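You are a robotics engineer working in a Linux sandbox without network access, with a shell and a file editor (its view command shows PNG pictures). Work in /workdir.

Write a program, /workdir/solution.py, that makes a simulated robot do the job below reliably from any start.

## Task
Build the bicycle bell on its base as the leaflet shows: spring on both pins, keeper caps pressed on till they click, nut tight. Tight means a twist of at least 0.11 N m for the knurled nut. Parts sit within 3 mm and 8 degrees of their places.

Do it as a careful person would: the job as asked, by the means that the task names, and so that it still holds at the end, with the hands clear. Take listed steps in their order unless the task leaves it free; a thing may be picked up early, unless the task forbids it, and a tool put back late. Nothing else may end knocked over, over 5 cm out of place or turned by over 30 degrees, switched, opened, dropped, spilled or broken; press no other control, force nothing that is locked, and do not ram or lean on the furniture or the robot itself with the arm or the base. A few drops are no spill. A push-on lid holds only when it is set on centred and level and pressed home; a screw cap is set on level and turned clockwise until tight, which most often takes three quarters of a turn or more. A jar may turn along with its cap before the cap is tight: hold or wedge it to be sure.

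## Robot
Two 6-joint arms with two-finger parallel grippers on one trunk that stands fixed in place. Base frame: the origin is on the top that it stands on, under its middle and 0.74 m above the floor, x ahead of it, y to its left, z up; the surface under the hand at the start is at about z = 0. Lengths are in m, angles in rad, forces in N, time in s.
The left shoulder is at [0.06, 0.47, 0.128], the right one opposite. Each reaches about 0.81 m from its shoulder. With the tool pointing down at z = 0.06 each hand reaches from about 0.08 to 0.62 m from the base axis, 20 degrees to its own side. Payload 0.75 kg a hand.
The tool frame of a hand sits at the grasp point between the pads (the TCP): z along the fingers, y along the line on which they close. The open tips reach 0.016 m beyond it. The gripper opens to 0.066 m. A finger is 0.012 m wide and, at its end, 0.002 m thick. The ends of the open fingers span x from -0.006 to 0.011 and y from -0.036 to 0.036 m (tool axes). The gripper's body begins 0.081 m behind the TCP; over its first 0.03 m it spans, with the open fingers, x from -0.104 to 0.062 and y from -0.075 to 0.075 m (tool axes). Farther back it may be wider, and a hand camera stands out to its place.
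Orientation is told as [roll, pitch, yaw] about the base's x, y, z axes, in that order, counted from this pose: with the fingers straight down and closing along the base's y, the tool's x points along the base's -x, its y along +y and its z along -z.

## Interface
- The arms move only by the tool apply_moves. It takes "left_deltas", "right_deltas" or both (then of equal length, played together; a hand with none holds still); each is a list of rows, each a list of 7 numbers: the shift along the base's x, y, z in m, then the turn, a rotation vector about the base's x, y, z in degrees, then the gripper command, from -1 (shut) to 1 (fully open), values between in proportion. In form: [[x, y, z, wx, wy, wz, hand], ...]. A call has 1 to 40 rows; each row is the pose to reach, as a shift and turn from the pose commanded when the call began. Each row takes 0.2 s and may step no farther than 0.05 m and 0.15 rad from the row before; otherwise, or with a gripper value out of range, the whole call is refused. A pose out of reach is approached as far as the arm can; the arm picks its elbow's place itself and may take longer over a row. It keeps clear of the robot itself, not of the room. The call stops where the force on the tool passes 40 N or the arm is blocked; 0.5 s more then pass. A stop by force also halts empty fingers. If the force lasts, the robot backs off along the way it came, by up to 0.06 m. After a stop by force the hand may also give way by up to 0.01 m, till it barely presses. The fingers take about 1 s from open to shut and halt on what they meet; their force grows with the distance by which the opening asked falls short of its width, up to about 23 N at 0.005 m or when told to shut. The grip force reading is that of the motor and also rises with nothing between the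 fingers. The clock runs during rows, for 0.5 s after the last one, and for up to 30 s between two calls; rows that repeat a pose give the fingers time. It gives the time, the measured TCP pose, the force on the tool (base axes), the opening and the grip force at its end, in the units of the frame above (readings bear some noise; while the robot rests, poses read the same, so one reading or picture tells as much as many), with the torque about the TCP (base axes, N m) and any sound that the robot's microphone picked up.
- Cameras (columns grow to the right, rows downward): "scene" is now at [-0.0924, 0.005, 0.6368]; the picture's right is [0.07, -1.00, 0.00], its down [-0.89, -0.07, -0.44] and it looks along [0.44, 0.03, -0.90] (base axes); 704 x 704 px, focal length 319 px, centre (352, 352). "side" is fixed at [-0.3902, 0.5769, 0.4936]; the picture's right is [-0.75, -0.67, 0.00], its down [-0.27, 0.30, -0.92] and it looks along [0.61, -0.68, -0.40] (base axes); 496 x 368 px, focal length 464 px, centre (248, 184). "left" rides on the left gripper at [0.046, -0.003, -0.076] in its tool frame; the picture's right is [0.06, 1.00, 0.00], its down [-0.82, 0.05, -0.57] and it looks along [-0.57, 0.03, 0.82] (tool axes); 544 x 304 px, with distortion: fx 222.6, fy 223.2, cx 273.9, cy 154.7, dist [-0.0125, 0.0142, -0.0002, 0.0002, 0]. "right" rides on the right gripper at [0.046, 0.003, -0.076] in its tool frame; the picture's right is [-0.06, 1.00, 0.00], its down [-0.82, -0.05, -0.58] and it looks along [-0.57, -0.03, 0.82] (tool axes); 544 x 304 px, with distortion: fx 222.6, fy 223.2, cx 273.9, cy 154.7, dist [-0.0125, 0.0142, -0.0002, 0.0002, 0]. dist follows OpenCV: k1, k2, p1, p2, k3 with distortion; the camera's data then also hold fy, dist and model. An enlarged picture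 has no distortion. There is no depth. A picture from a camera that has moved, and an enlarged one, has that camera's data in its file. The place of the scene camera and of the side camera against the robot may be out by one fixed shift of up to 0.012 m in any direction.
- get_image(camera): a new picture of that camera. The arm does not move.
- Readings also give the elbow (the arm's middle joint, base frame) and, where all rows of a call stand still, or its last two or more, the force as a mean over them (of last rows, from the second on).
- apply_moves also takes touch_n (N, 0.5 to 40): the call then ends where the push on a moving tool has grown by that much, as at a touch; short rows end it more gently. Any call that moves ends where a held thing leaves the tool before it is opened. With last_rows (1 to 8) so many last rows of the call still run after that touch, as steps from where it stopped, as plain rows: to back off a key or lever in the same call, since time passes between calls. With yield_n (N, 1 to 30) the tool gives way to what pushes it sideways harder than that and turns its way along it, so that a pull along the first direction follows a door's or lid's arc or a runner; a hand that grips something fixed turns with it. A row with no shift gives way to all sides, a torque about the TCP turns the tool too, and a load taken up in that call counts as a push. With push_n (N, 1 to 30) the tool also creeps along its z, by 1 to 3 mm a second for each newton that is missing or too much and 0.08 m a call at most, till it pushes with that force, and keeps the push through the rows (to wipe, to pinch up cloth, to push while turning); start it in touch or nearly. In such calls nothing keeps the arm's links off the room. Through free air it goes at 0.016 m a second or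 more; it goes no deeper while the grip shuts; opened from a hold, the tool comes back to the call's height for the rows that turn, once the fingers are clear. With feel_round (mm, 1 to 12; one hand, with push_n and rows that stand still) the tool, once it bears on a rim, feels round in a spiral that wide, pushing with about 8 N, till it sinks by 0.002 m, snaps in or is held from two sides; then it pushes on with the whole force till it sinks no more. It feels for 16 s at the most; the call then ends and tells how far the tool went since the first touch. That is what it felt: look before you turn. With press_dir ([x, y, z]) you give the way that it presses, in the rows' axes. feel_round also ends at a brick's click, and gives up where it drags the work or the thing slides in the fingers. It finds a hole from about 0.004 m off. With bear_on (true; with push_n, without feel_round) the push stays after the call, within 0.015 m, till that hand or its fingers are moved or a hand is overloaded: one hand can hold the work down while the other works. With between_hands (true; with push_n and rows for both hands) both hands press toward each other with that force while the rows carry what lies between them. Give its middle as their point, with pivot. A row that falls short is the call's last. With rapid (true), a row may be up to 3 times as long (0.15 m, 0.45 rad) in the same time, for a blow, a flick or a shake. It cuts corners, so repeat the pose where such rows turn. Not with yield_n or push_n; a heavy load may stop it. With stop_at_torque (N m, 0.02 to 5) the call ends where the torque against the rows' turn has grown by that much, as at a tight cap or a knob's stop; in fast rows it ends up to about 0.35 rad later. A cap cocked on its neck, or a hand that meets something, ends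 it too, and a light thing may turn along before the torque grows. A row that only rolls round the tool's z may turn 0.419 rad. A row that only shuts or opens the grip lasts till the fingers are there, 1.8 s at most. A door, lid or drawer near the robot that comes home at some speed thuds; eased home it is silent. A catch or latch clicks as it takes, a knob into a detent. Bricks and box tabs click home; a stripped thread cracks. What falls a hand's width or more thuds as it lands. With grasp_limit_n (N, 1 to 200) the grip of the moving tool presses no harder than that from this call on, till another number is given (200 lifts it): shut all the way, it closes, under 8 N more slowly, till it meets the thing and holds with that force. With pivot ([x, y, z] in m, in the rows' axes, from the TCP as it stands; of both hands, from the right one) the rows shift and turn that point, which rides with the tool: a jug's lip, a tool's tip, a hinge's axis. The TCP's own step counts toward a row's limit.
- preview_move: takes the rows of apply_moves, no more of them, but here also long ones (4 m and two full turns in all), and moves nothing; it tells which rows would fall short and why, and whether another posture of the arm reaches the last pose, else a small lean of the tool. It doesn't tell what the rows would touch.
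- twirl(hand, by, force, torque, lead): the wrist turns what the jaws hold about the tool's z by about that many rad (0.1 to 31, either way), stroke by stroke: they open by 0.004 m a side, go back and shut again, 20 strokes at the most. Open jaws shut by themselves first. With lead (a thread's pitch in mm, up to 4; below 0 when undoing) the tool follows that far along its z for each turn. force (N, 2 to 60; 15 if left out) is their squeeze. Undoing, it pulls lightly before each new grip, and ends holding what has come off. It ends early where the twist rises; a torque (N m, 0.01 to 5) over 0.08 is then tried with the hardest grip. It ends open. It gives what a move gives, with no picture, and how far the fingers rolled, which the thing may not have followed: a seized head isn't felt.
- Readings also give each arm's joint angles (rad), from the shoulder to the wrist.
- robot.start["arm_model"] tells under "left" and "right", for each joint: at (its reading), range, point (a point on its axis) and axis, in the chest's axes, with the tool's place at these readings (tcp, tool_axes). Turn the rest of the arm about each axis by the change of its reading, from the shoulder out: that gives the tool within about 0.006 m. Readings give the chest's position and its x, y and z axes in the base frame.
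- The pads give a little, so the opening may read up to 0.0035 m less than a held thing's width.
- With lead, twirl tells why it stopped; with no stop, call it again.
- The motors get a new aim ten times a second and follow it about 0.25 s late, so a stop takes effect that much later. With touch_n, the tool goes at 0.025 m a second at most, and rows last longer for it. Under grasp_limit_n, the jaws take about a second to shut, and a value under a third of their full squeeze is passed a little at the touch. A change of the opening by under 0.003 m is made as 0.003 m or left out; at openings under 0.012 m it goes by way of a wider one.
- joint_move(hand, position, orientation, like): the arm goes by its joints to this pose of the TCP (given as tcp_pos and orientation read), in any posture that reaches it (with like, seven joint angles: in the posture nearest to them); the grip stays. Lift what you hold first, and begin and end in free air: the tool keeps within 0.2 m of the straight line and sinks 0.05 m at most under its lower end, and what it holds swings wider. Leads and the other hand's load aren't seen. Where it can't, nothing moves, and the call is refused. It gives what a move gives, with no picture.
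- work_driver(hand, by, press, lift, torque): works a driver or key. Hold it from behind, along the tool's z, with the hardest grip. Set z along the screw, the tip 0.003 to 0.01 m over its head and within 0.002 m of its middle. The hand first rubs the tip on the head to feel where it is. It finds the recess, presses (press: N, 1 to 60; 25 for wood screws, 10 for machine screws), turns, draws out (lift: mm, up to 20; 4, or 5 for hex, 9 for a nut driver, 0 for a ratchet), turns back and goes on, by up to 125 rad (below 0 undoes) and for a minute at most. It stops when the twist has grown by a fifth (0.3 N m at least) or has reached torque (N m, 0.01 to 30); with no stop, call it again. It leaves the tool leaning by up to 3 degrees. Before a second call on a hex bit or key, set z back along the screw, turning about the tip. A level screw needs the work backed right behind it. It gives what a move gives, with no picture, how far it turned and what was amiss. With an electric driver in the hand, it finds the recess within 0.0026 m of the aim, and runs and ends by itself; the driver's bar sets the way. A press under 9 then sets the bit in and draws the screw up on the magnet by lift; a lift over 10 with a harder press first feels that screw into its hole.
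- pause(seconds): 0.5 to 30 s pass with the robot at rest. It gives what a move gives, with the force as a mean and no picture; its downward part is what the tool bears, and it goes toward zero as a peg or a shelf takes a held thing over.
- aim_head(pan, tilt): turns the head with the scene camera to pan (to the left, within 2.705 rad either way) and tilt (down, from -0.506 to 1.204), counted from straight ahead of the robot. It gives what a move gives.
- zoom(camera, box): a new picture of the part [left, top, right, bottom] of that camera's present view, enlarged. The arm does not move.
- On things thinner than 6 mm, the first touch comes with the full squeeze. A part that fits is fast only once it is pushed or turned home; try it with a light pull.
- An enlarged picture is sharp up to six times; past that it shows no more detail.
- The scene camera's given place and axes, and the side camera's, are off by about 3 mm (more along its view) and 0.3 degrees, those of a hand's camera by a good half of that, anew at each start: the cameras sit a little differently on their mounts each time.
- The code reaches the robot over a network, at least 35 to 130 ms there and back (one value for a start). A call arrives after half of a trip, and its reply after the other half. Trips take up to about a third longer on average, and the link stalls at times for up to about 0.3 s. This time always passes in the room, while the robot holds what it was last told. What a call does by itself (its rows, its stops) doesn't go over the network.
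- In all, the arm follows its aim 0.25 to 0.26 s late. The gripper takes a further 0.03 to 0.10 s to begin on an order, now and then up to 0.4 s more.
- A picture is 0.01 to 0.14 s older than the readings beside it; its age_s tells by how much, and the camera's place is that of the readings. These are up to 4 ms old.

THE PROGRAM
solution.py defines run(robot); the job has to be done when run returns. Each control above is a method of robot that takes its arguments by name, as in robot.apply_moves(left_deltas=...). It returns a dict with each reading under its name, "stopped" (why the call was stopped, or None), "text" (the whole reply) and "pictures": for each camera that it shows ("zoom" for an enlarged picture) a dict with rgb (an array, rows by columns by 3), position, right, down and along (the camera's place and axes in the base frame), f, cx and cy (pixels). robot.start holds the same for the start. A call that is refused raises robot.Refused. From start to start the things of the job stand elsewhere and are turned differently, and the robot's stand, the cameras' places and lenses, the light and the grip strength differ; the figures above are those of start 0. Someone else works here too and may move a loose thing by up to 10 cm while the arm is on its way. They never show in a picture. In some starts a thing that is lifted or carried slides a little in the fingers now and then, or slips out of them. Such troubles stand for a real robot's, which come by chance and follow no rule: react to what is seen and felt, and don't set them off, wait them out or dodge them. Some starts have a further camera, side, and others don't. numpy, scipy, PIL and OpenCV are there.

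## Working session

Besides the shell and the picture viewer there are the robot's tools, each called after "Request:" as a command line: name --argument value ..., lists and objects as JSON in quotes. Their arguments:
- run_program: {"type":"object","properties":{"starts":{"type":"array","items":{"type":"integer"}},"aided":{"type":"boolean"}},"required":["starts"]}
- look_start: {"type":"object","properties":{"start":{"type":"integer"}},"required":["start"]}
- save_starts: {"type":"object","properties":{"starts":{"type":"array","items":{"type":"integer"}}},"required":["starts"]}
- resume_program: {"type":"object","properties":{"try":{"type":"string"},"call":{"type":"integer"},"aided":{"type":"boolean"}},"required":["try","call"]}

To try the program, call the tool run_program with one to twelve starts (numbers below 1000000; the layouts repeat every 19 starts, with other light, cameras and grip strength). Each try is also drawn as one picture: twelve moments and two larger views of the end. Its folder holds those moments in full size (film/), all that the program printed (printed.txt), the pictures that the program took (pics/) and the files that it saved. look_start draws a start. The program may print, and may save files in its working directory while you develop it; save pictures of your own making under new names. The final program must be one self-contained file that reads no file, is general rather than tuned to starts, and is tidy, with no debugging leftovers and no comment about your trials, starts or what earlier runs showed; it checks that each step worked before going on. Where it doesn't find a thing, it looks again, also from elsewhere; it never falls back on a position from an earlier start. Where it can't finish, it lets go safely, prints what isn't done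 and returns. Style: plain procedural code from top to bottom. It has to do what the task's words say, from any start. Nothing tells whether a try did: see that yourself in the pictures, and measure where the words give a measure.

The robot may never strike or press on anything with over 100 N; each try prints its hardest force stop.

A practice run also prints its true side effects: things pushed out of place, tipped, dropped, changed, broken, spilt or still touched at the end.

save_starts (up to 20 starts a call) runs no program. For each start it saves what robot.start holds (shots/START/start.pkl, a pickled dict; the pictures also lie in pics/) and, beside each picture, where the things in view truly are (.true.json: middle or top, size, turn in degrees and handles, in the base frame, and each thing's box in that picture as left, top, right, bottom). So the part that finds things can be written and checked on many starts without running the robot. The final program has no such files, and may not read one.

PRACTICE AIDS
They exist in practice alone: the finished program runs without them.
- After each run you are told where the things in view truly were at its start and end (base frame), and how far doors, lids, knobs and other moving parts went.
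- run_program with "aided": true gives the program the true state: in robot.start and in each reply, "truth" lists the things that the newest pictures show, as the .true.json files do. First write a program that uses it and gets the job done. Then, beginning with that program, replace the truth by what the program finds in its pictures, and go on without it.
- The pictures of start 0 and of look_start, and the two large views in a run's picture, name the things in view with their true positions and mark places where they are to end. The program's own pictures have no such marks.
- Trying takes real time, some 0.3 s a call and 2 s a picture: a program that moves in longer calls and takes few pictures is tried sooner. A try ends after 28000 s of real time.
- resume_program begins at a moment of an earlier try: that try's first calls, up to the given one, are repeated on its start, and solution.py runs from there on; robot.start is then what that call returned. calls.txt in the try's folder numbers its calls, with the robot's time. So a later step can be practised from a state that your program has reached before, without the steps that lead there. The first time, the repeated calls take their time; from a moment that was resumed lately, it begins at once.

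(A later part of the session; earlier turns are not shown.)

Request:
run_program --starts '[17,6,18,0,1,7,10,13]' --aided true

```text
start 17: the program ran to its end; ended at 1488 s after 1337 calls; force stops 0; side effects: none; picture: runs/033_start17/film.png
truly, at the start (base frame, m): thumb lever middle [0.272, 0.23, 0.032], turned -105.0 degrees; return spring middle [0.254, 0.134, 0.025], turned -105.0 degrees; step gear middle [0.189, 0.259, 0.027], turned -105.0 degrees; bell rotor middle [0.363, 0.435, 0.013], turned -142.0 degrees; striker ring middle [0.207, -0.06, 0.025], turned -107.0 degrees; striker ring middle [0.19, -0.112, 0.025], turned -107.0 degrees; bell dome middle [0.073, -0.224, 0.018], turned -124.0 degrees; keeper cap middle [0.175, -0.16, 0.024], turned -107.0 degrees; keeper cap middle [0.162, -0.203, 0.024], turned -107.0 degrees; knurled nut middle [0.353, 0.023, 0.013], turned 37.0 degrees; dome board middle [0.238, -0.143, 0.013], turned -107.0 degrees; gear board middle [0.224, 0.194, 0.016], turned -105.0 degrees; leaflet middle [0.568, 0.165, 0.133], turned -109.0 degrees
truly, at the end (base frame, m): thumb lever middle [0.311, 0.121, 0.087], turned -91.0 degrees; step gear middle [0.341, 0.09, 0.082], turned 26.0 degrees; bell rotor middle [0.32, 0.09, 0.091], turned 90.0 degrees; striker ring middle [0.321, 0.111, 0.093], turned -107.0 degrees; striker ring middle [0.319, 0.069, 0.093], turned -138.0 degrees; bell dome middle [0.32, 0.091, 0.106], turned 33.0 degrees; keeper cap middle [0.32, 0.111, 0.1], turned -123.0 degrees; keeper cap middle [0.32, 0.069, 0.1], turned 93.0 degrees; knurled nut middle [0.32, 0.09, 0.13], turned 38.0 degrees; gear board middle [0.221, 0.196, 0.016], turned -105.0 degrees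; dome board middle [0.238, -0.143, 0.013], turned -107.0 degrees; leaflet middle [0.57, 0.165, 0.133], turned -109.0 degrees
Trouble with the nut: the fingers did not get down to it
Trouble with the lever: CHAOS the held thing left the tool
Trouble with the gear: CHAOS the held thing left the tool
The bell is built.
time 1360

start 6: the program ran to its end; ended at 3597 s after 2173 calls; force stops 0; side effects: none; picture: runs/033_start6/film.png
truly, at the start (base frame, m): thumb lever middle [0.273, 0.304, 0.032], turned -57.0 degrees; return spring middle [0.332, 0.227, 0.025], turned -57.0 degrees; step gear middle [0.195, 0.262, 0.027], turned -57.0 degrees; bell rotor middle [0.256, 0.119, 0.027], turned -111.0 degrees; striker ring middle [0.197, -0.189, 0.025], turned -78.0 degrees; striker ring middle [0.209, -0.242, 0.025], turned -78.0 degrees; bell dome middle [0.411, -0.034, 0.018], turned 180.0 degrees; keeper cap middle [0.22, -0.291, 0.024], turned -78.0 degrees; keeper cap middle [0.229, -0.335, 0.024], turned -78.0 degrees; knurled nut middle [0.144, 0.004, 0.007], turned 24.0 degrees; gear board middle [0.267, 0.244, 0.016], turned -57.0 degrees; dome board middle [0.266, -0.245, 0.013], turned -78.0 degrees; leaflet middle [0.592, 0.067, 0.133], turned -85.0 degrees
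truly, at the end (base frame, m): thumb lever middle [0.261, 0.071, 0.087], turned -91.0 degrees; step gear middle [0.29, 0.04, 0.082], turned -73.0 degrees; bell rotor middle [0.27, 0.04, 0.091], turned 56.0 degrees; striker ring middle [0.283, 0.056, 0.093], turned 144.0 degrees; striker ring middle [0.258, 0.022, 0.093], turned 130.0 degrees; bell dome middle [0.27, 0.039, 0.106], turned 122.0 degrees; keeper cap middle [0.257, 0.036, 0.084], turned 47.0 degrees; keeper cap middle [0.259, 0.022, 0.1], turned 17.0 degrees; knurled nut middle [0.27, 0.04, 0.13], turned 95.0 degrees; gear board middle [0.269, 0.243, 0.016], turned -57.0 degrees; dome board middle [0.266, -0.245, 0.013], turned -78.0 degrees
Trouble with the gear: CHAOS the held thing left the tool
Trouble with the rotor: CHAOS the held thing left the tool
Trouble with the rotor: it was not found
Trouble with the rotor: it was not found
Trouble with the rotor: it was not found
Trouble with the rotor: it was not found
Trouble with the rotor: it was not found
Trouble with the rotor: what was taken for it is something else
Trouble with the rotor: the fingers did not get down to it
Trouble with the first cap: CHAOS the held thing left the tool
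Trouble with the first cap: it was not found
Trouble with the first cap: what was taken for it is something else
Trouble with the first cap: it was not found
Trouble with the first cap: what was taken for it is something else
Trouble with the first cap: it was not found
Trouble with the first cap: it was not found
Trouble with the first cap: it was not found
Trouble with the first cap: it was not found
Trouble with the first cap: it was not found
GIVEUP first cap
Trouble with the dome: CHAOS the held thing left the tool
Not done: first cap
time 2813

start 18: the program ran to its end; ended at 2162 s after 1498 calls; force stops 0; side effects: none; picture: runs/033_start18/film.png
truly, at the start (base frame, m): thumb lever middle [0.269, 0.217, 0.032], turned -118.0 degrees; return spring middle [0.23, 0.127, 0.025], turned -118.0 degrees; step gear middle [0.195, 0.265, 0.027], turned -118.0 degrees; bell rotor middle [0.141, -0.071, 0.013], turned -170.0 degrees; striker ring middle [0.062, -0.16, 0.025], turned -100.0 degrees; striker ring middle [0.052, -0.214, 0.025], turned -100.0 degrees; bell dome middle [0.247, -0.11, 0.018], turned 92.0 degrees; keeper cap middle [0.043, -0.264, 0.024], turned -100.0 degrees; keeper cap middle [0.035, -0.308, 0.024], turned -100.0 degrees; knurled nut middle [0.153, -0.338, 0.021], turned -91.0 degrees; leaflet middle [0.496, 0.025, 0.133], turned -96.0 degrees; gear board middle [0.213, 0.193, 0.016], turned -118.0 degrees; dome board middle [0.103, -0.239, 0.013], turned -100.0 degrees
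truly, at the end (base frame, m): thumb lever middle [0.16, 0.069, 0.087], turned -84.0 degrees; return spring middle [0.151, 0.039, 0.081], turned 83.0 degrees; step gear middle [0.191, 0.04, 0.082], turned 137.0 degrees; bell rotor middle [0.17, 0.04, 0.091], turned -31.0 degrees; striker ring middle [0.189, 0.029, 0.093], turned -27.0 degrees; striker ring middle [0.152, 0.051, 0.093], turned 144.0 degrees; bell dome middle [0.279, -0.074, 0.021], turned 67.0 degrees; keeper cap middle [0.188, 0.029, 0.1], turned -173.0 degrees; keeper cap middle [0.152, 0.051, 0.1], turned 113.0 degrees; knurled nut middle [0.153, -0.338, 0.021], turned -91.0 degrees; gear board middle [0.215, 0.191, 0.016], turned -118.0 degrees; dome board middle [0.103, -0.239, 0.013], turned -100.0 degrees; stock pack middle [0.572, -0.52, 0.03], turned -98.0 degrees
Trouble with the gear: CHAOS the held thing left the tool
Trouble with the rotor: CHAOS the held thing left the tool
Trouble with the dome: CHAOS the held thing left the tool
Trouble with the dome: it was not found
Trouble with the dome: it was not found
Trouble with the dome: it was not found
Trouble with the dome: it was not found
Trouble with the dome: it was not found
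Trouble with the dome: it was not found
Trouble with the dome: it was not found
Trouble with the dome: it was not found
Trouble with the dome: it was not found
GIVEUP dome
Not done: dome, nut
time 1816

start 0: the program ran to its end; ended at 6062 s after 3172 calls; force stops 0; side effects: none; picture: runs/033_start0/film.png
truly, at the start (base frame, m): thumb lever middle [0.169, 0.236, 0.032], turned -110.0 degrees; return spring middle [0.142, 0.142, 0.025], turned -110.0 degrees; step gear middle [0.088, 0.273, 0.027], turned -110.0 degrees; bell rotor middle [0.1, -0.017, 0.013], turned -52.0 degrees; striker ring middle [0.156, -0.121, 0.025], turned -83.0 degrees; striker ring middle [0.162, -0.176, 0.025], turned -83.0 degrees; bell dome middle [0.323, 0.123, 0.018], turned -9.0 degrees; keeper cap middle [0.168, -0.226, 0.024], turned -83.0 degrees; keeper cap middle [0.174, -0.27, 0.024], turned -83.0 degrees; knurled nut middle [0.376, -0.183, 0.007], turned 66.0 degrees; leaflet middle [0.525, -0.019, 0.133], turned -83.0 degrees; dome board middle [0.219, -0.184, 0.013], turned -83.0 degrees; gear board middle [0.117, 0.204, 0.016], turned -110.0 degrees
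truly, at the end (base frame, m): thumb lever middle [0.211, 0.121, 0.087], turned -91.0 degrees; return spring middle [0.022, 0.109, 0.003], turned -54.0 degrees; step gear middle [0.24, 0.09, 0.082], turned -90.0 degrees; bell rotor middle [0.22, 0.09, 0.091], turned 1.0 degrees; striker ring middle [0.226, 0.066, 0.082], turned -47.0 degrees; striker ring middle [0.223, 0.075, 0.08], turned -107.0 degrees; bell dome middle [0.22, 0.09, 0.106], turned 33.0 degrees; knurled nut middle [0.22, 0.09, 0.13], turned 116.0 degrees; dome board middle [0.219, -0.184, 0.013], turned -83.0 degrees; gear board middle [0.114, 0.22, 0.016], turned -112.0 degrees; stock pack middle [0.622, -0.47, 0.03], turned -98.0 degrees
 hand can take it
Trouble with the spring: no hand can take it
GIVEUP spring
Trouble with the rotor: CHAOS the held thing left the tool
Trouble with the first ring: CHAOS the held thing left the tool
Trouble with the first ring: what was taken for it is something else
Trouble with the first ring: what was taken for it is something else
Trouble with the first ring: what was taken for it is something else
Trouble with the first ring: it was not at its place
Trouble with the first ring: what was taken for it is something else
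Trouble with the first ring: it was not at its place
Trouble with the first ring: it was not at its place
Trouble with the first ring: it was not at its place
GIVEUP first ring
Trouble with the second ring: it does not sit at its place
Trouble with the second ring: it does not sit at its place
Trouble with the second ring: the fingers did not get down to it
Trouble with the second ring: what was taken for it is something else
Trouble with the second ring: what was taken for it is something else
Trouble with the second ring: what was taken for it is something else
Trouble with the second ring: what was taken for it is something else
Trouble with the second ring: the fingers missed it
Trouble with the second ring: stopped in row 16 (left hand): the arm was blocked (hand on the robot's body); the commanded pose is now the measured one
GIVEUP second ring
Trouble with the first cap: CHAOS the held thing left the tool
Trouble with the first cap: it does not sit at its place
Trouble with the first cap: what was taken for it is something else
Trouble with the first cap: it was not found
Trouble with the first cap: it was not found
Trouble with the first cap: it was not found
Trouble with the first cap: it was not found
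Trouble with the first cap: it was not found
Trouble with the first cap: it was not found
Trouble with the first cap: it was not found
GIVEUP first cap
Trouble with the second cap: it does not sit at its place
Trouble with the second cap: it was not found
Trouble with the second cap: it was not found
Trouble with the second cap: it was not found
Trouble with the second cap: it was not found
Trouble with the second cap: it was not found
Trouble with the second cap: it was not found
Trouble with the second cap: it was not found
Trouble with the second cap: it was not found
Trouble with the second cap: what was taken for it is something else
GIVEUP second cap
Not done: spring, first ring, second ring, first cap, second cap
time 4737

start 1: the program ran to its end; ended at 3094 s after 2194 calls; force stops 0; side effects: none; picture: runs/033_start1/film.png
truly, at the start (base frame, m): thumb lever middle [0.282, 0.262, 0.032], turned -93.0 degrees; return spring middle [0.283, 0.164, 0.025], turned -93.0 degrees; step gear middle [0.194, 0.275, 0.027], turned -93.0 degrees; bell rotor middle [0.345, 0.164, 0.014], turned 32.0 degrees; striker ring middle [0.224, -0.167, 0.025], turned -93.0 degrees; striker ring middle [0.222, -0.222, 0.025], turned -93.0 degrees; bell dome middle [0.377, 0.04, 0.021], turned -176.0 degrees; keeper cap middle [0.22, -0.272, 0.024], turned -93.0 degrees; keeper cap middle [0.218, -0.317, 0.024], turned -93.0 degrees; knurled nut middle [0.241, -0.015, 0.007], turned 176.0 degrees; gear board middle [0.241, 0.217, 0.016], turned -93.0 degrees; dome board middle [0.276, -0.24, 0.013], turned -93.0 degrees; leaflet middle [0.615, 0.144, 0.133], turned -81.0 degrees
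truly, at the end (base frame, m): thumb lever middle [0.311, 0.07, 0.087], turned -88.0 degrees; step gear middle [0.341, 0.04, 0.082], turned -173.0 degrees; striker ring middle [0.321, 0.062, 0.093], turned 105.0 degrees; striker ring middle [0.319, 0.019, 0.093], turned -3.0 degrees; bell dome middle [0.32, 0.041, 0.106], turned -84.0 degrees; keeper cap middle [0.321, 0.061, 0.101], turned 119.0 degrees; keeper cap middle [0.319, 0.019, 0.1], turned 178.0 degrees; knurled nut middle [0.32, 0.04, 0.13], turned -114.0 degrees; dome board middle [0.277, -0.239, 0.013], turned -93.0 degrees; gear board middle [0.24, 0.217, 0.016], turned -93.0 degrees
Trouble with the gear: CHAOS the held thing left the tool
Trouble with the gear: stopped in row 13 (right hand): the held thing left the tool; the commanded pose is now the measured one
Trouble with the gear: it does not go onto its pin
Trouble with the first ring: CHAOS the held thing left the tool
Trouble with the first ring: no hand can take it
Trouble with the second ring: CHAOS the held thing left the tool
Trouble with the first cap: CHAOS the held thing left the tool
Trouble with the first cap: it was not found
Trouble with the first cap: it was not found
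Trouble with the first cap: it was not found
Trouble with the first cap: what was taken for it is something else
Trouble with the first cap: it was not found
Trouble with the first cap: it was not found
Trouble with the first cap: it was not found
Trouble with the first cap: it was not found
Trouble with the first cap: it was not found
GIVEUP first cap
Trouble with the second cap: CHAOS the held thing left the tool
Trouble with the dome: CHAOS the held thing left the tool
Trouble with the nut: CHAOS the held thing left the tool
Not done: first cap
time 2576

start 7: the program ran to its end; ended at 5148 s after 2883 calls; force stops 7, the hardest at 68 N; side effects: none; picture: runs/033_start7/film.png
truly, at the start (base frame, m): thumb lever middle [0.114, 0.264, 0.032], turned -81.0 degrees; return spring middle [0.137, 0.169, 0.025], turned -81.0 degrees; step gear middle [0.026, 0.257, 0.027], turned -81.0 degrees; bell rotor middle [0.104, -0.004, 0.013], turned 136.0 degrees; striker ring middle [0.148, -0.084, 0.025], turned -90.0 degrees; striker ring middle [0.148, -0.139, 0.025], turned -90.0 degrees; bell dome middle [0.242, -0.298, 0.018], turned -157.0 degrees; knurled nut middle [0.131, -0.299, 0.007], turned 143.0 degrees; leaflet middle [0.425, 0.22, 0.133], turned -80.0 degrees; dome board middle [0.203, -0.153, 0.013], turned -90.0 degrees; gear board middle [0.084, 0.211, 0.016], turned -81.0 degrees
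truly, at the end (base frame, m): thumb lever middle [0.161, 0.12, 0.087], turned -92.0 degrees; return spring middle [0.151, 0.089, 0.081], turned -94.0 degrees; step gear middle [0.191, 0.09, 0.082], turned -89.0 degrees; bell rotor middle [0.17, 0.09, 0.091], turned 138.0 degrees; striker ring middle [0.163, 0.079, 0.086], turned -47.0 degrees; striker ring middle [0.183, 0.113, 0.081], turned 118.0 degrees; bell dome middle [0.17, 0.09, 0.106], turned 85.0 degrees; knurled nut middle [0.17, 0.09, 0.135], turned 18.0 degrees; leaflet middle [0.425, 0.22, 0.133], turned -80.0 degrees; stock pack middle [0.572, -0.47, 0.03], turned -98.0 degrees; gear board middle [0.084, 0.21, 0.016], turned -81.0 degrees; dome board middle [0.203, -0.153, 0.013], turned -90.0 degrees
th the second ring: it does not go onto its pin
Trouble with the second ring: the fingers missed it
Trouble with the second ring: CHAOS the held thing left the tool
Trouble with the second ring: the fingers did not get down to it
Trouble with the second ring: stopped in row 1 (right hand): the force on the tool passed its limit at 40 N (the readings are from after the stop); the commanded pose is now the measured one
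Trouble with the second ring: it was not at its place
Trouble with the second ring: stopped in row 2 (right hand): the force on the tool passed its limit at 68 N (the readings are from after the stop); the commanded pose is now the measured one
Trouble with the second ring: stopped in row 1 (right hand): the force on the tool passed its limit at 52 N (the readings are from after the stop); the commanded pose is now the measured one
Trouble with the second ring: the fingers did not get down to it
GIVEUP second ring
Trouble with the first cap: CHAOS the held thing left the tool
Trouble with the first cap: it was not at its place
Trouble with the first cap: it does not sit at its place
Trouble with the first cap: it was not found
Trouble with the first cap: it was not found
Trouble with the first cap: it was not found
Trouble with the first cap: it was not found
Trouble with the first cap: it was not found
Trouble with the first cap: it was not found
Trouble with the first cap: it was not found
GIVEUP first cap
Trouble with the second cap: CHAOS the held thing left the tool
Trouble with the second cap: it was not found
Trouble with the second cap: it was not found
Trouble with the second cap: it was not found
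Trouble with the second cap: it was not found
Trouble with the second cap: no hand can take it
Trouble with the second cap: no hand can take it
Trouble with the second cap: no hand can take it
Trouble with the second cap: no hand can take it
Trouble with the second cap: no hand can take it
GIVEUP second cap
Trouble with the nut: what was taken for it is something else
Trouble with the nut: CHAOS the held thing left the tool
Trouble with the nut: what was taken for it is something else
Trouble with the nut: it was not found
Trouble with the nut: what was taken for it is something else
Trouble with the nut: it was not found
Trouble with the nut: it was not found
Trouble with the nut: it was not found
Trouble with the nut: what was taken for it is something else
GIVEUP nut
Not done: first ring, second ring, first cap, second cap, nut
time 4023

start 10: the program ran to its end; ended at 1490 s after 665 calls; force stops 0; side effects: none; picture: runs/033_start10/film.png
truly, at the start (base frame, m): thumb lever middle [0.206, 0.221, 0.032], turned -91.0 degrees; return spring middle [0.21, 0.124, 0.025], turned -91.0 degrees; step gear middle [0.118, 0.231, 0.027], turned -91.0 degrees; bell rotor middle [0.143, -0.084, 0.013], turned -92.0 degrees; striker ring middle [0.223, -0.127, 0.025], turned -74.0 degrees; striker ring middle [0.238, -0.18, 0.025], turned -74.0 degrees; bell dome middle [0.188, -0.311, 0.018], turned -26.0 degrees; keeper cap middle [0.252, -0.228, 0.024], turned -74.0 degrees; keeper cap middle [0.264, -0.271, 0.024], turned -74.0 degrees; knurled nut middle [0.305, -0.258, 0.021], turned 52.0 degrees; dome board middle [0.295, -0.179, 0.013], turned -74.0 degrees; gear board middle [0.166, 0.175, 0.016], turned -91.0 degrees; leaflet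 middle [0.615, 0.006, 0.133], turned -104.0 degrees
truly, at the end (base frame, m): thumb lever middle [0.291, 0.108, 0.012], turned 13.0 degrees; return spring middle [0.21, 0.123, 0.025], turned -92.0 degrees; step gear middle [0.118, 0.231, 0.027], turned -92.0 degrees; bell rotor middle [0.143, -0.084, 0.013], turned -92.0 degrees; striker ring middle [0.223, -0.127, 0.025], turned -74.0 degrees; striker ring middle [0.238, -0.18, 0.025], turned -74.0 degrees; bell dome middle [0.188, -0.311, 0.018], turned -26.0 degrees; keeper cap middle [0.252, -0.228, 0.024], turned -74.0 degrees; keeper cap middle [0.264, -0.271, 0.024], turned -74.0 degrees; knurled nut middle [0.305, -0.258, 0.021], turned 52.0 degrees; dome board middle [0.295, -0.179, 0.013], turned -74.0 degrees; gear board middle [0.166, 0.175, 0.016], turned -92.0 degrees
Trouble with the lever: CHAOS the held thing left the tool
Trouble with the lever: what was taken for it is something else
Trouble with the lever: it was not found
Trouble with the lever: what was taken for it is something else
Trouble with the lever: what was taken for it is something else
Trouble with the lever: it was not found
Trouble with the lever: it was not found
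Trouble with the lever: it was not found
Trouble with the lever: it was not found
Trouble with the lever: it was not at its place
GIVEUP lever
Not done: lever, spring, gear, rotor, first ring, second ring, first cap, second cap, dome, nut
time 1158

start 13: the program ran to its end; ended at 1248 s after 525 calls; force stops 0; side effects: none; picture: runs/033_start13/film.png
truly, at the start (base frame, m): thumb lever middle [0.291, 0.326, 0.032], turned -73.0 degrees; return spring middle [0.326, 0.235, 0.025], turned -73.0 degrees; step gear middle [0.204, 0.307, 0.027], turned -73.0 degrees; bell rotor middle [0.312, 0.038, 0.013], turned 13.0 degrees; striker ring middle [0.172, -0.151, 0.025], turned -106.0 degrees; striker ring middle [0.157, -0.204, 0.025], turned -106.0 degrees; bell dome middle [0.085, -0.141, 0.018], turned -3.0 degrees; keeper cap middle [0.143, -0.252, 0.024], turned -106.0 degrees; keeper cap middle [0.131, -0.295, 0.024], turned -106.0 degrees; knurled nut middle [0.348, -0.022, 0.007], turned 128.0 degrees; dome board middle [0.206, -0.233, 0.013], turned -106.0 degrees; gear board middle [0.268, 0.269, 0.016], turned -73.0 degrees; leaflet middle [0.558, 0.01, 0.133], turned -105.0 degrees
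truly, at the end (base frame, m): thumb lever middle [0.223, 0.127, 0.012], turned 143.0 degrees; return spring middle [0.327, 0.233, 0.025], turned -74.0 degrees; step gear middle [0.207, 0.307, 0.027], turned -74.0 degrees; bell rotor middle [0.312, 0.038, 0.013], turned 13.0 degrees; striker ring middle [0.172, -0.151, 0.025], turned -106.0 degrees; striker ring middle [0.157, -0.204, 0.025], turned -106.0 degrees; bell dome middle [0.085, -0.141, 0.018], turned -3.0 degrees; keeper cap middle [0.143, -0.252, 0.024], turned -106.0 degrees; keeper cap middle [0.131, -0.295, 0.024], turned -106.0 degrees; knurled nut middle [0.348, -0.022, 0.007], turned 128.0 degrees; gear board middle [0.27, 0.268, 0.016], turned -74.0 degrees; dome board middle [0.206, -0.233, 0.013], turned -106.0 degrees; stock pack middle [0.622, -0.52, 0.03], turned -98.0 degrees
Trouble with the lever: CHAOS the held thing left the tool
Trouble with the lever: what was taken for it is something else
Trouble with the lever: what was taken for it is something else
Trouble with the lever: it was not found
Trouble with the lever: what was taken for it is something else
Trouble with the lever: what was taken for it is something else
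Trouble with the lever: what was taken for it is something else
Trouble with the lever: what was taken for it is something else
Trouble with the lever: it was not found
Trouble with the lever: it was not found
GIVEUP lever
Not done: lever, spring, gear, rotor, first ring, second ring, first cap, second cap, dome, nut
time 920
```

```bash
cd /workdir; cat solution.py; for f in runs/0{16,17,18,19,2[0-9],3[0-3]}_*/dbg.txt; do python - "$f" <<'E'
import sys,re
L=open(sys.argv[1]).read().split('\n')
for i,l in enumerate(L):
    if l.startswith('MISHAP') and ('left the tool' in l or 'left the fingers' in l or 'not seen in the fingers' in l) and 'CHAOS' not in l:
        j=max(k for k in range(i) if L[k].startswith('==') or k==0)
        ph=[('T' if x.startswith('  travel') else 'r' if x.startswith('   rise') else 's' if x.startswith('   sink') else 'S' if x.startswith('  shut') else '') for x in L[j:i]]
        s=''.join(ph); s=s[s.find('S'):]
        print(sys.argv[1][5:-8],l[7:90].split(';')[0],'|',L[j][3:],'|',s)
E
done 2>/dev/null
```

```text
exec(open('/workdir/dev/base.py').read())
def run(robot): chaos_run(robot, 0.35, None, 10)
018_start13 nut stopped in row 1 (left hand): the held thing left the tool | plan nut 0.14 left 0.0 | SrrrrrrrTssssssssssssssr
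018_start16 nut stopped in row 2 (right hand): the held thing left the tool | relay nut 1.29 right -24.0 | Srrrr
018_start16 nut it has left the fingers | relay nut 7.61 right -72.0 | S
023_start4 spring stopped in row 25 (right hand): the held thing left the tool | plan spring 1.35 right 24.0 | SrrrrrrT
025_start1 spring stopped in row 5 (left hand): the held thing left the tool | plan spring 1.34 left -12.0 | SrrrrrrT
025_start4 gear it was not seen in the fingers | plan gear 1.52 right -36.0 | SrrrrrrrT
025_start9 spring stopped in row 14 (right hand): the held thing left the tool | plan spring 1.33 right -12.0 | SrrrrrrrT
029_start1 first ring stopped in row 1 (right hand): the held thing left the tool | plan first ring right 24.0 | SrrrrrrTssssssssssssssssss
029_start1 first ring stopped in row 19 (right hand): the held thing left the tool | plan first ring right 24.0 | SrrrrrrrrrTrrrrrrrrrrrrrrT
029_start2 nut stopped in row 2 (left hand): the held thing left the tool | plan nut left 0.0 | SrrrrrTsssssssssssssssssssssssrrrrrrrsssssssssssssssssrrrrrrr
029_start8 spring stopped in row 25 (right hand): the held thing left the tool | plan spring right -12.0 | SrrrrrT
031_start12 first ring stopped in row 24 (right hand): the held thing left the tool | plan first ring right -12.0 | SrrrrrT
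031_start12 second cap it has left the fingers | plan second cap right 12.0 | S
031_start12 second cap it has left the fingers | relay second cap right -54.0 | S
031_start14 nut stopped in row 1 (right hand): the held thing left the tool | plan nut right 0.0 | SrrrrrTssssssssssssssssssssss
031_start8 dome stopped in row 2 (left hand): the held thing left the tool | plan dome left 0.0 | Srrrr
031_start9 gear it has left the fingers | plan gear left 24.0 | S
031_start9 gear it has left the fingers | plan gear left 24.0 | S
031_start9 gear it has left the fingers | plan gear left 24.0 | S
031_start9 gear it has left the fingers | plan gear left 24.0 | S
033_start0 spring stopped in row 19 (left hand): the held thing left the tool | plan spring left 12.0 | SrrrrrT
033_start0 spring stopped in row 2 (left hand): the held thing left the tool | plan spring left 24.0 | S
033_start1 gear stopped in row 13 (right hand): the held thing left the tool | relay gear right -128.0 | SrrrrrrrT
```

```bash
cd /workdir; cat > dev/drops.py <<'E'
import sys,re,glob
for f in sorted(glob.glob('/workdir/runs/%s*/dbg.txt'%sys.argv[1])):
    L=open(f).read().split('\n'); print('#####',f.split('/')[-2])
    idx=[i for i,l in enumerate(L) if l.startswith('MISHAP') and 'left the tool' in l]
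    for i in idx:
        name=re.match(r'MISHAP (.*?) (CHAOS|stopped)',L[i]).group(1)
        j=next((k for k in range(i+1,len(L)) if L[k].startswith('#### checkpoint') and name not in L[k]),len(L))
        seg=L[i:j]; drop=[l for l in L[i-4:i] if l.startswith('CHAOS')]
        ids=[l for l in seg if l.startswith('  identify')]
        true=[l.split('| true')[1].strip() for l in ids if '| true' in l]
        T=[t for k,t in enumerate(true) if k==0 or t!=true[k-1]]
        steps=[l[3:].replace(name,'').strip() for l in seg if l.startswith('==')]
        ck=[l.split()[2] for l in seg if l.startswith('#### checkpoint')][:1]
        print(' ',name,ck,drop and drop[0].split('[')[1],'GIVEUP' if any('GIVEUP' in l for l in seg) else 'ok','n_id',len(ids),'| true',T[:5],'|',steps[:8])
E
python dev/drops.py 033 | cut -c1-420
```

```text
##### 033_start0
  spring ['142'] [] GIVEUP n_id 30 | true ['[ 82. 131.  17.] 180', '[ 74. 113.  17.] 90', '[ 58. 104.   9.] 29'] | ['plan  left 24.0', 'relay  left -66.0', 'relay  left -72.0']
  spring ['181'] [] GIVEUP n_id 24 | true ['[ 74. 113.  17.] 90', '[ 58. 104.   9.] 29'] | ['relay  left -66.0', 'relay  left -72.0']
  rotor ['468'] 0.2191, 0.0919, 0.2003] ok n_id 3 | true ['[ 34. 106.  13.] 0'] | ['plan  left 12.0']
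  first ring ['588'] 0.2188, 0.1135, 0.1905] GIVEUP n_id 119 | true ['[222.  64.  80.] 180', '[ 162. -176.   25.] 0', '[222.  64.  80.] 180', '[ 162. -176.   25.] 0', '[222.  64.  80.] 180'] | ['shove  left [-0.04  0.    0.  ]', 'relay  left 54.0', 'plan  left 48.0', 'plan  left 48.0', 'plan  left -48.0']
  first cap ['1551'] 0.1947, -0.1547, 0.1505] GIVEUP n_id 91 | true ['[ 147. -182.   18.] 0', '[219. 112.  91.] 0', '[ 174. -270.   24.] 0', '[219. 112.  91.] 0', '[ 174. -270.   24.] 0'] | ['plan  right -24.0']
##### 033_start1
  gear ['245'] 0.3463, 0.0366, 0.1996] ok n_id 6 | true ['[335.  17.  85.] 167', '[254.  33.   4.] 0', '[119.  37.   4.] 0'] | ['relay  right -128.0', 'plan  left 24.0', 'plan  left 0.0']
  gear ['310'] [] ok n_id 3 | true ['[254.  33.   4.] 0', '[119.  37.   4.] 0'] | ['plan  left 24.0', 'plan  left 0.0']
  first ring ['775'] 0.3101, -0.0085, 0.207] ok n_id 3 | true ['[270. -16.   5.] 153'] | ['plan  left 12.0']
  second ring ['906'] 0.2862, -0.1022, 0.1586] ok n_id 3 | true ['[ 260. -140.   16.] 0'] | ['plan  right -12.0']
  first cap ['1055'] 0.323, 0.0474, 0.1268] GIVEUP n_id 13 | true ['[320.  61. 101.] 0'] | []
  second cap ['1598'] 0.2875, -0.2063, 0.1523] ok n_id 5 | true ['[ 256. -238.   18.] 180', '[119. -37.   6.] 86', '[125. -35.   4.] 0'] | ['relay  right 128.0', 'relay  right -66.0', 'plan  left 0.0']
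  dome ['1897'] 0.4124, 0.1224, 0.2462] ok n_id 3 | true ['[386.  57.  18.] 0'] | ['plan  left -24.0']
  nut ['2028'] 0.2159, -0.0369, 0.0978] ok n_id 2 | true ['[242. -17.   7.] 0'] | ['plan  left 0.0']
##### 033_start10
  lever ['90'] 0.2729, 0.0701, 0.1321] GIVEUP n_id 70 | true ['[291. 108.  12.] 88'] | ['plan  left 12.0']
##### 033_start13
  lever ['82'] 0.2228, 0.0656, 0.1257] GIVEUP n_id 33 | true ['[223. 127.  12.] 90'] | []
##### 033_start17
  lever ['179'] 0.3219, 0.1281, 0.1924] ok n_id 4 | true ['[273. 207.  30.] 30'] | ['plan  left 12.0']
  gear ['383'] 0.2089, 0.2518, 0.1376] ok n_id 6 | true ['[172. 238.  18.] 180', '[140. 245.  18.] 180', '[113. 256.   4.] 0'] | ['shove  left [-0.03  0.01  0.  ]', 'shove  left [-0.02  0.03  0.  ]', 'plan  left 0.0']
##### 033_start18
  gear ['211'] 0.2184, 0.2028, 0.1639] ok n_id 3 | true ['[196. 264.  27.] 0'] | ['plan  left 0.0']
  rotor ['372'] 0.1425, -0.03, 0.2103] ok n_id 3 | true ['[140. -78.  13.] 0'] | ['plan  right -12.0']
  dome ['885'] 0.1661, 0.0431, 0.2105] GIVEUP n_id 98 | true ['[279. -74.  21.] 144'] | []
##### 033_start6
  gear ['205'] 0.2031, 0.2647, 0.1217] ok n_id 2 | true ['[196. 261.  27.] 0'] | ['plan  left 0.0']
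  rotor ['343'] 0.2712, 0.0353, 0.2124] ok n_id 17 | true ['[270.  40.  91.] 0'] | ['plan  left 0.0', 'plan  left 0.0']
  first cap ['1102'] 0.269, 0.054, 0.1969] GIVEUP n_id 42 | true ['[261.  30.  84.] 88'] | []
  dome ['1859'] 0.272, 0.0377, 0.1996] ok n_id 2 | true ['[440.  18.  18.] 0'] | ['plan  right -24.0']
##### 033_start7
  first ring ['357'] 0.1727, 0.0751, 0.1908] GIVEUP n_id 17 | true ['[163.  79.  86.] 124', '[ 148. -138.   25.] 0'] | ['plan  right 0.0', 'plan  right 12.0', 'plan  right -12.0', 'plan  right 36.0', 'plan  right 12.0', 'plan  right 24.0', 'plan  right -24.0', 'plan  right 12.0']
  second ring ['1080'] 0.1705, 0.1052, 0.1196] GIVEUP n_id 12 | true ['[183. 113.  81.] 10', '[163.  79.  86.] 123', '[183. 113.  81.] 10', '[163.  79.  86.] 123'] | ['plan  right 24.0', 'plan  right -24.0', 'plan  right -24.0', 'plan  right 24.0', 'plan  right -24.0', 'plan  right 12.0']
  first cap ['1298'] 0.1731, -0.0834, 0.1483] GIVEUP n_id 54 | true ['[ 179. -144.   20.] 86', '[156.  68.  84.] 90'] | ['plan  left 48.0', 'plan  right 48.0']
  second cap ['1891'] 0.1598, -0.2181, 0.1341] GIVEUP n_id 38 | true ['[156.  68.  84.] 90'] | []
  nut ['2408'] 0.1674, 0.0847, 0.16] GIVEUP n_id 31 | true ['[170.  90. 135.] 0'] | []
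```

```bash
cd /workdir; ls; wc -l src/*.py; cat solution.py
```

```text
dev
pics
runs
shots
solution.py
src
start0
    20 src/00_head.py
   232 src/10_geom.py
   251 src/20_shapes.py
   179 src/30_fit.py
   266 src/40_arm.py
   179 src/50_clear.py
   330 src/60_see.py
   284 src/70_plan.py
   497 src/80_act.py
   265 src/90_run.py
  2503 total
exec(open('/workdir/dev/base.py').read())
def run(robot): chaos_run(robot, 0.35, None, 10)
```

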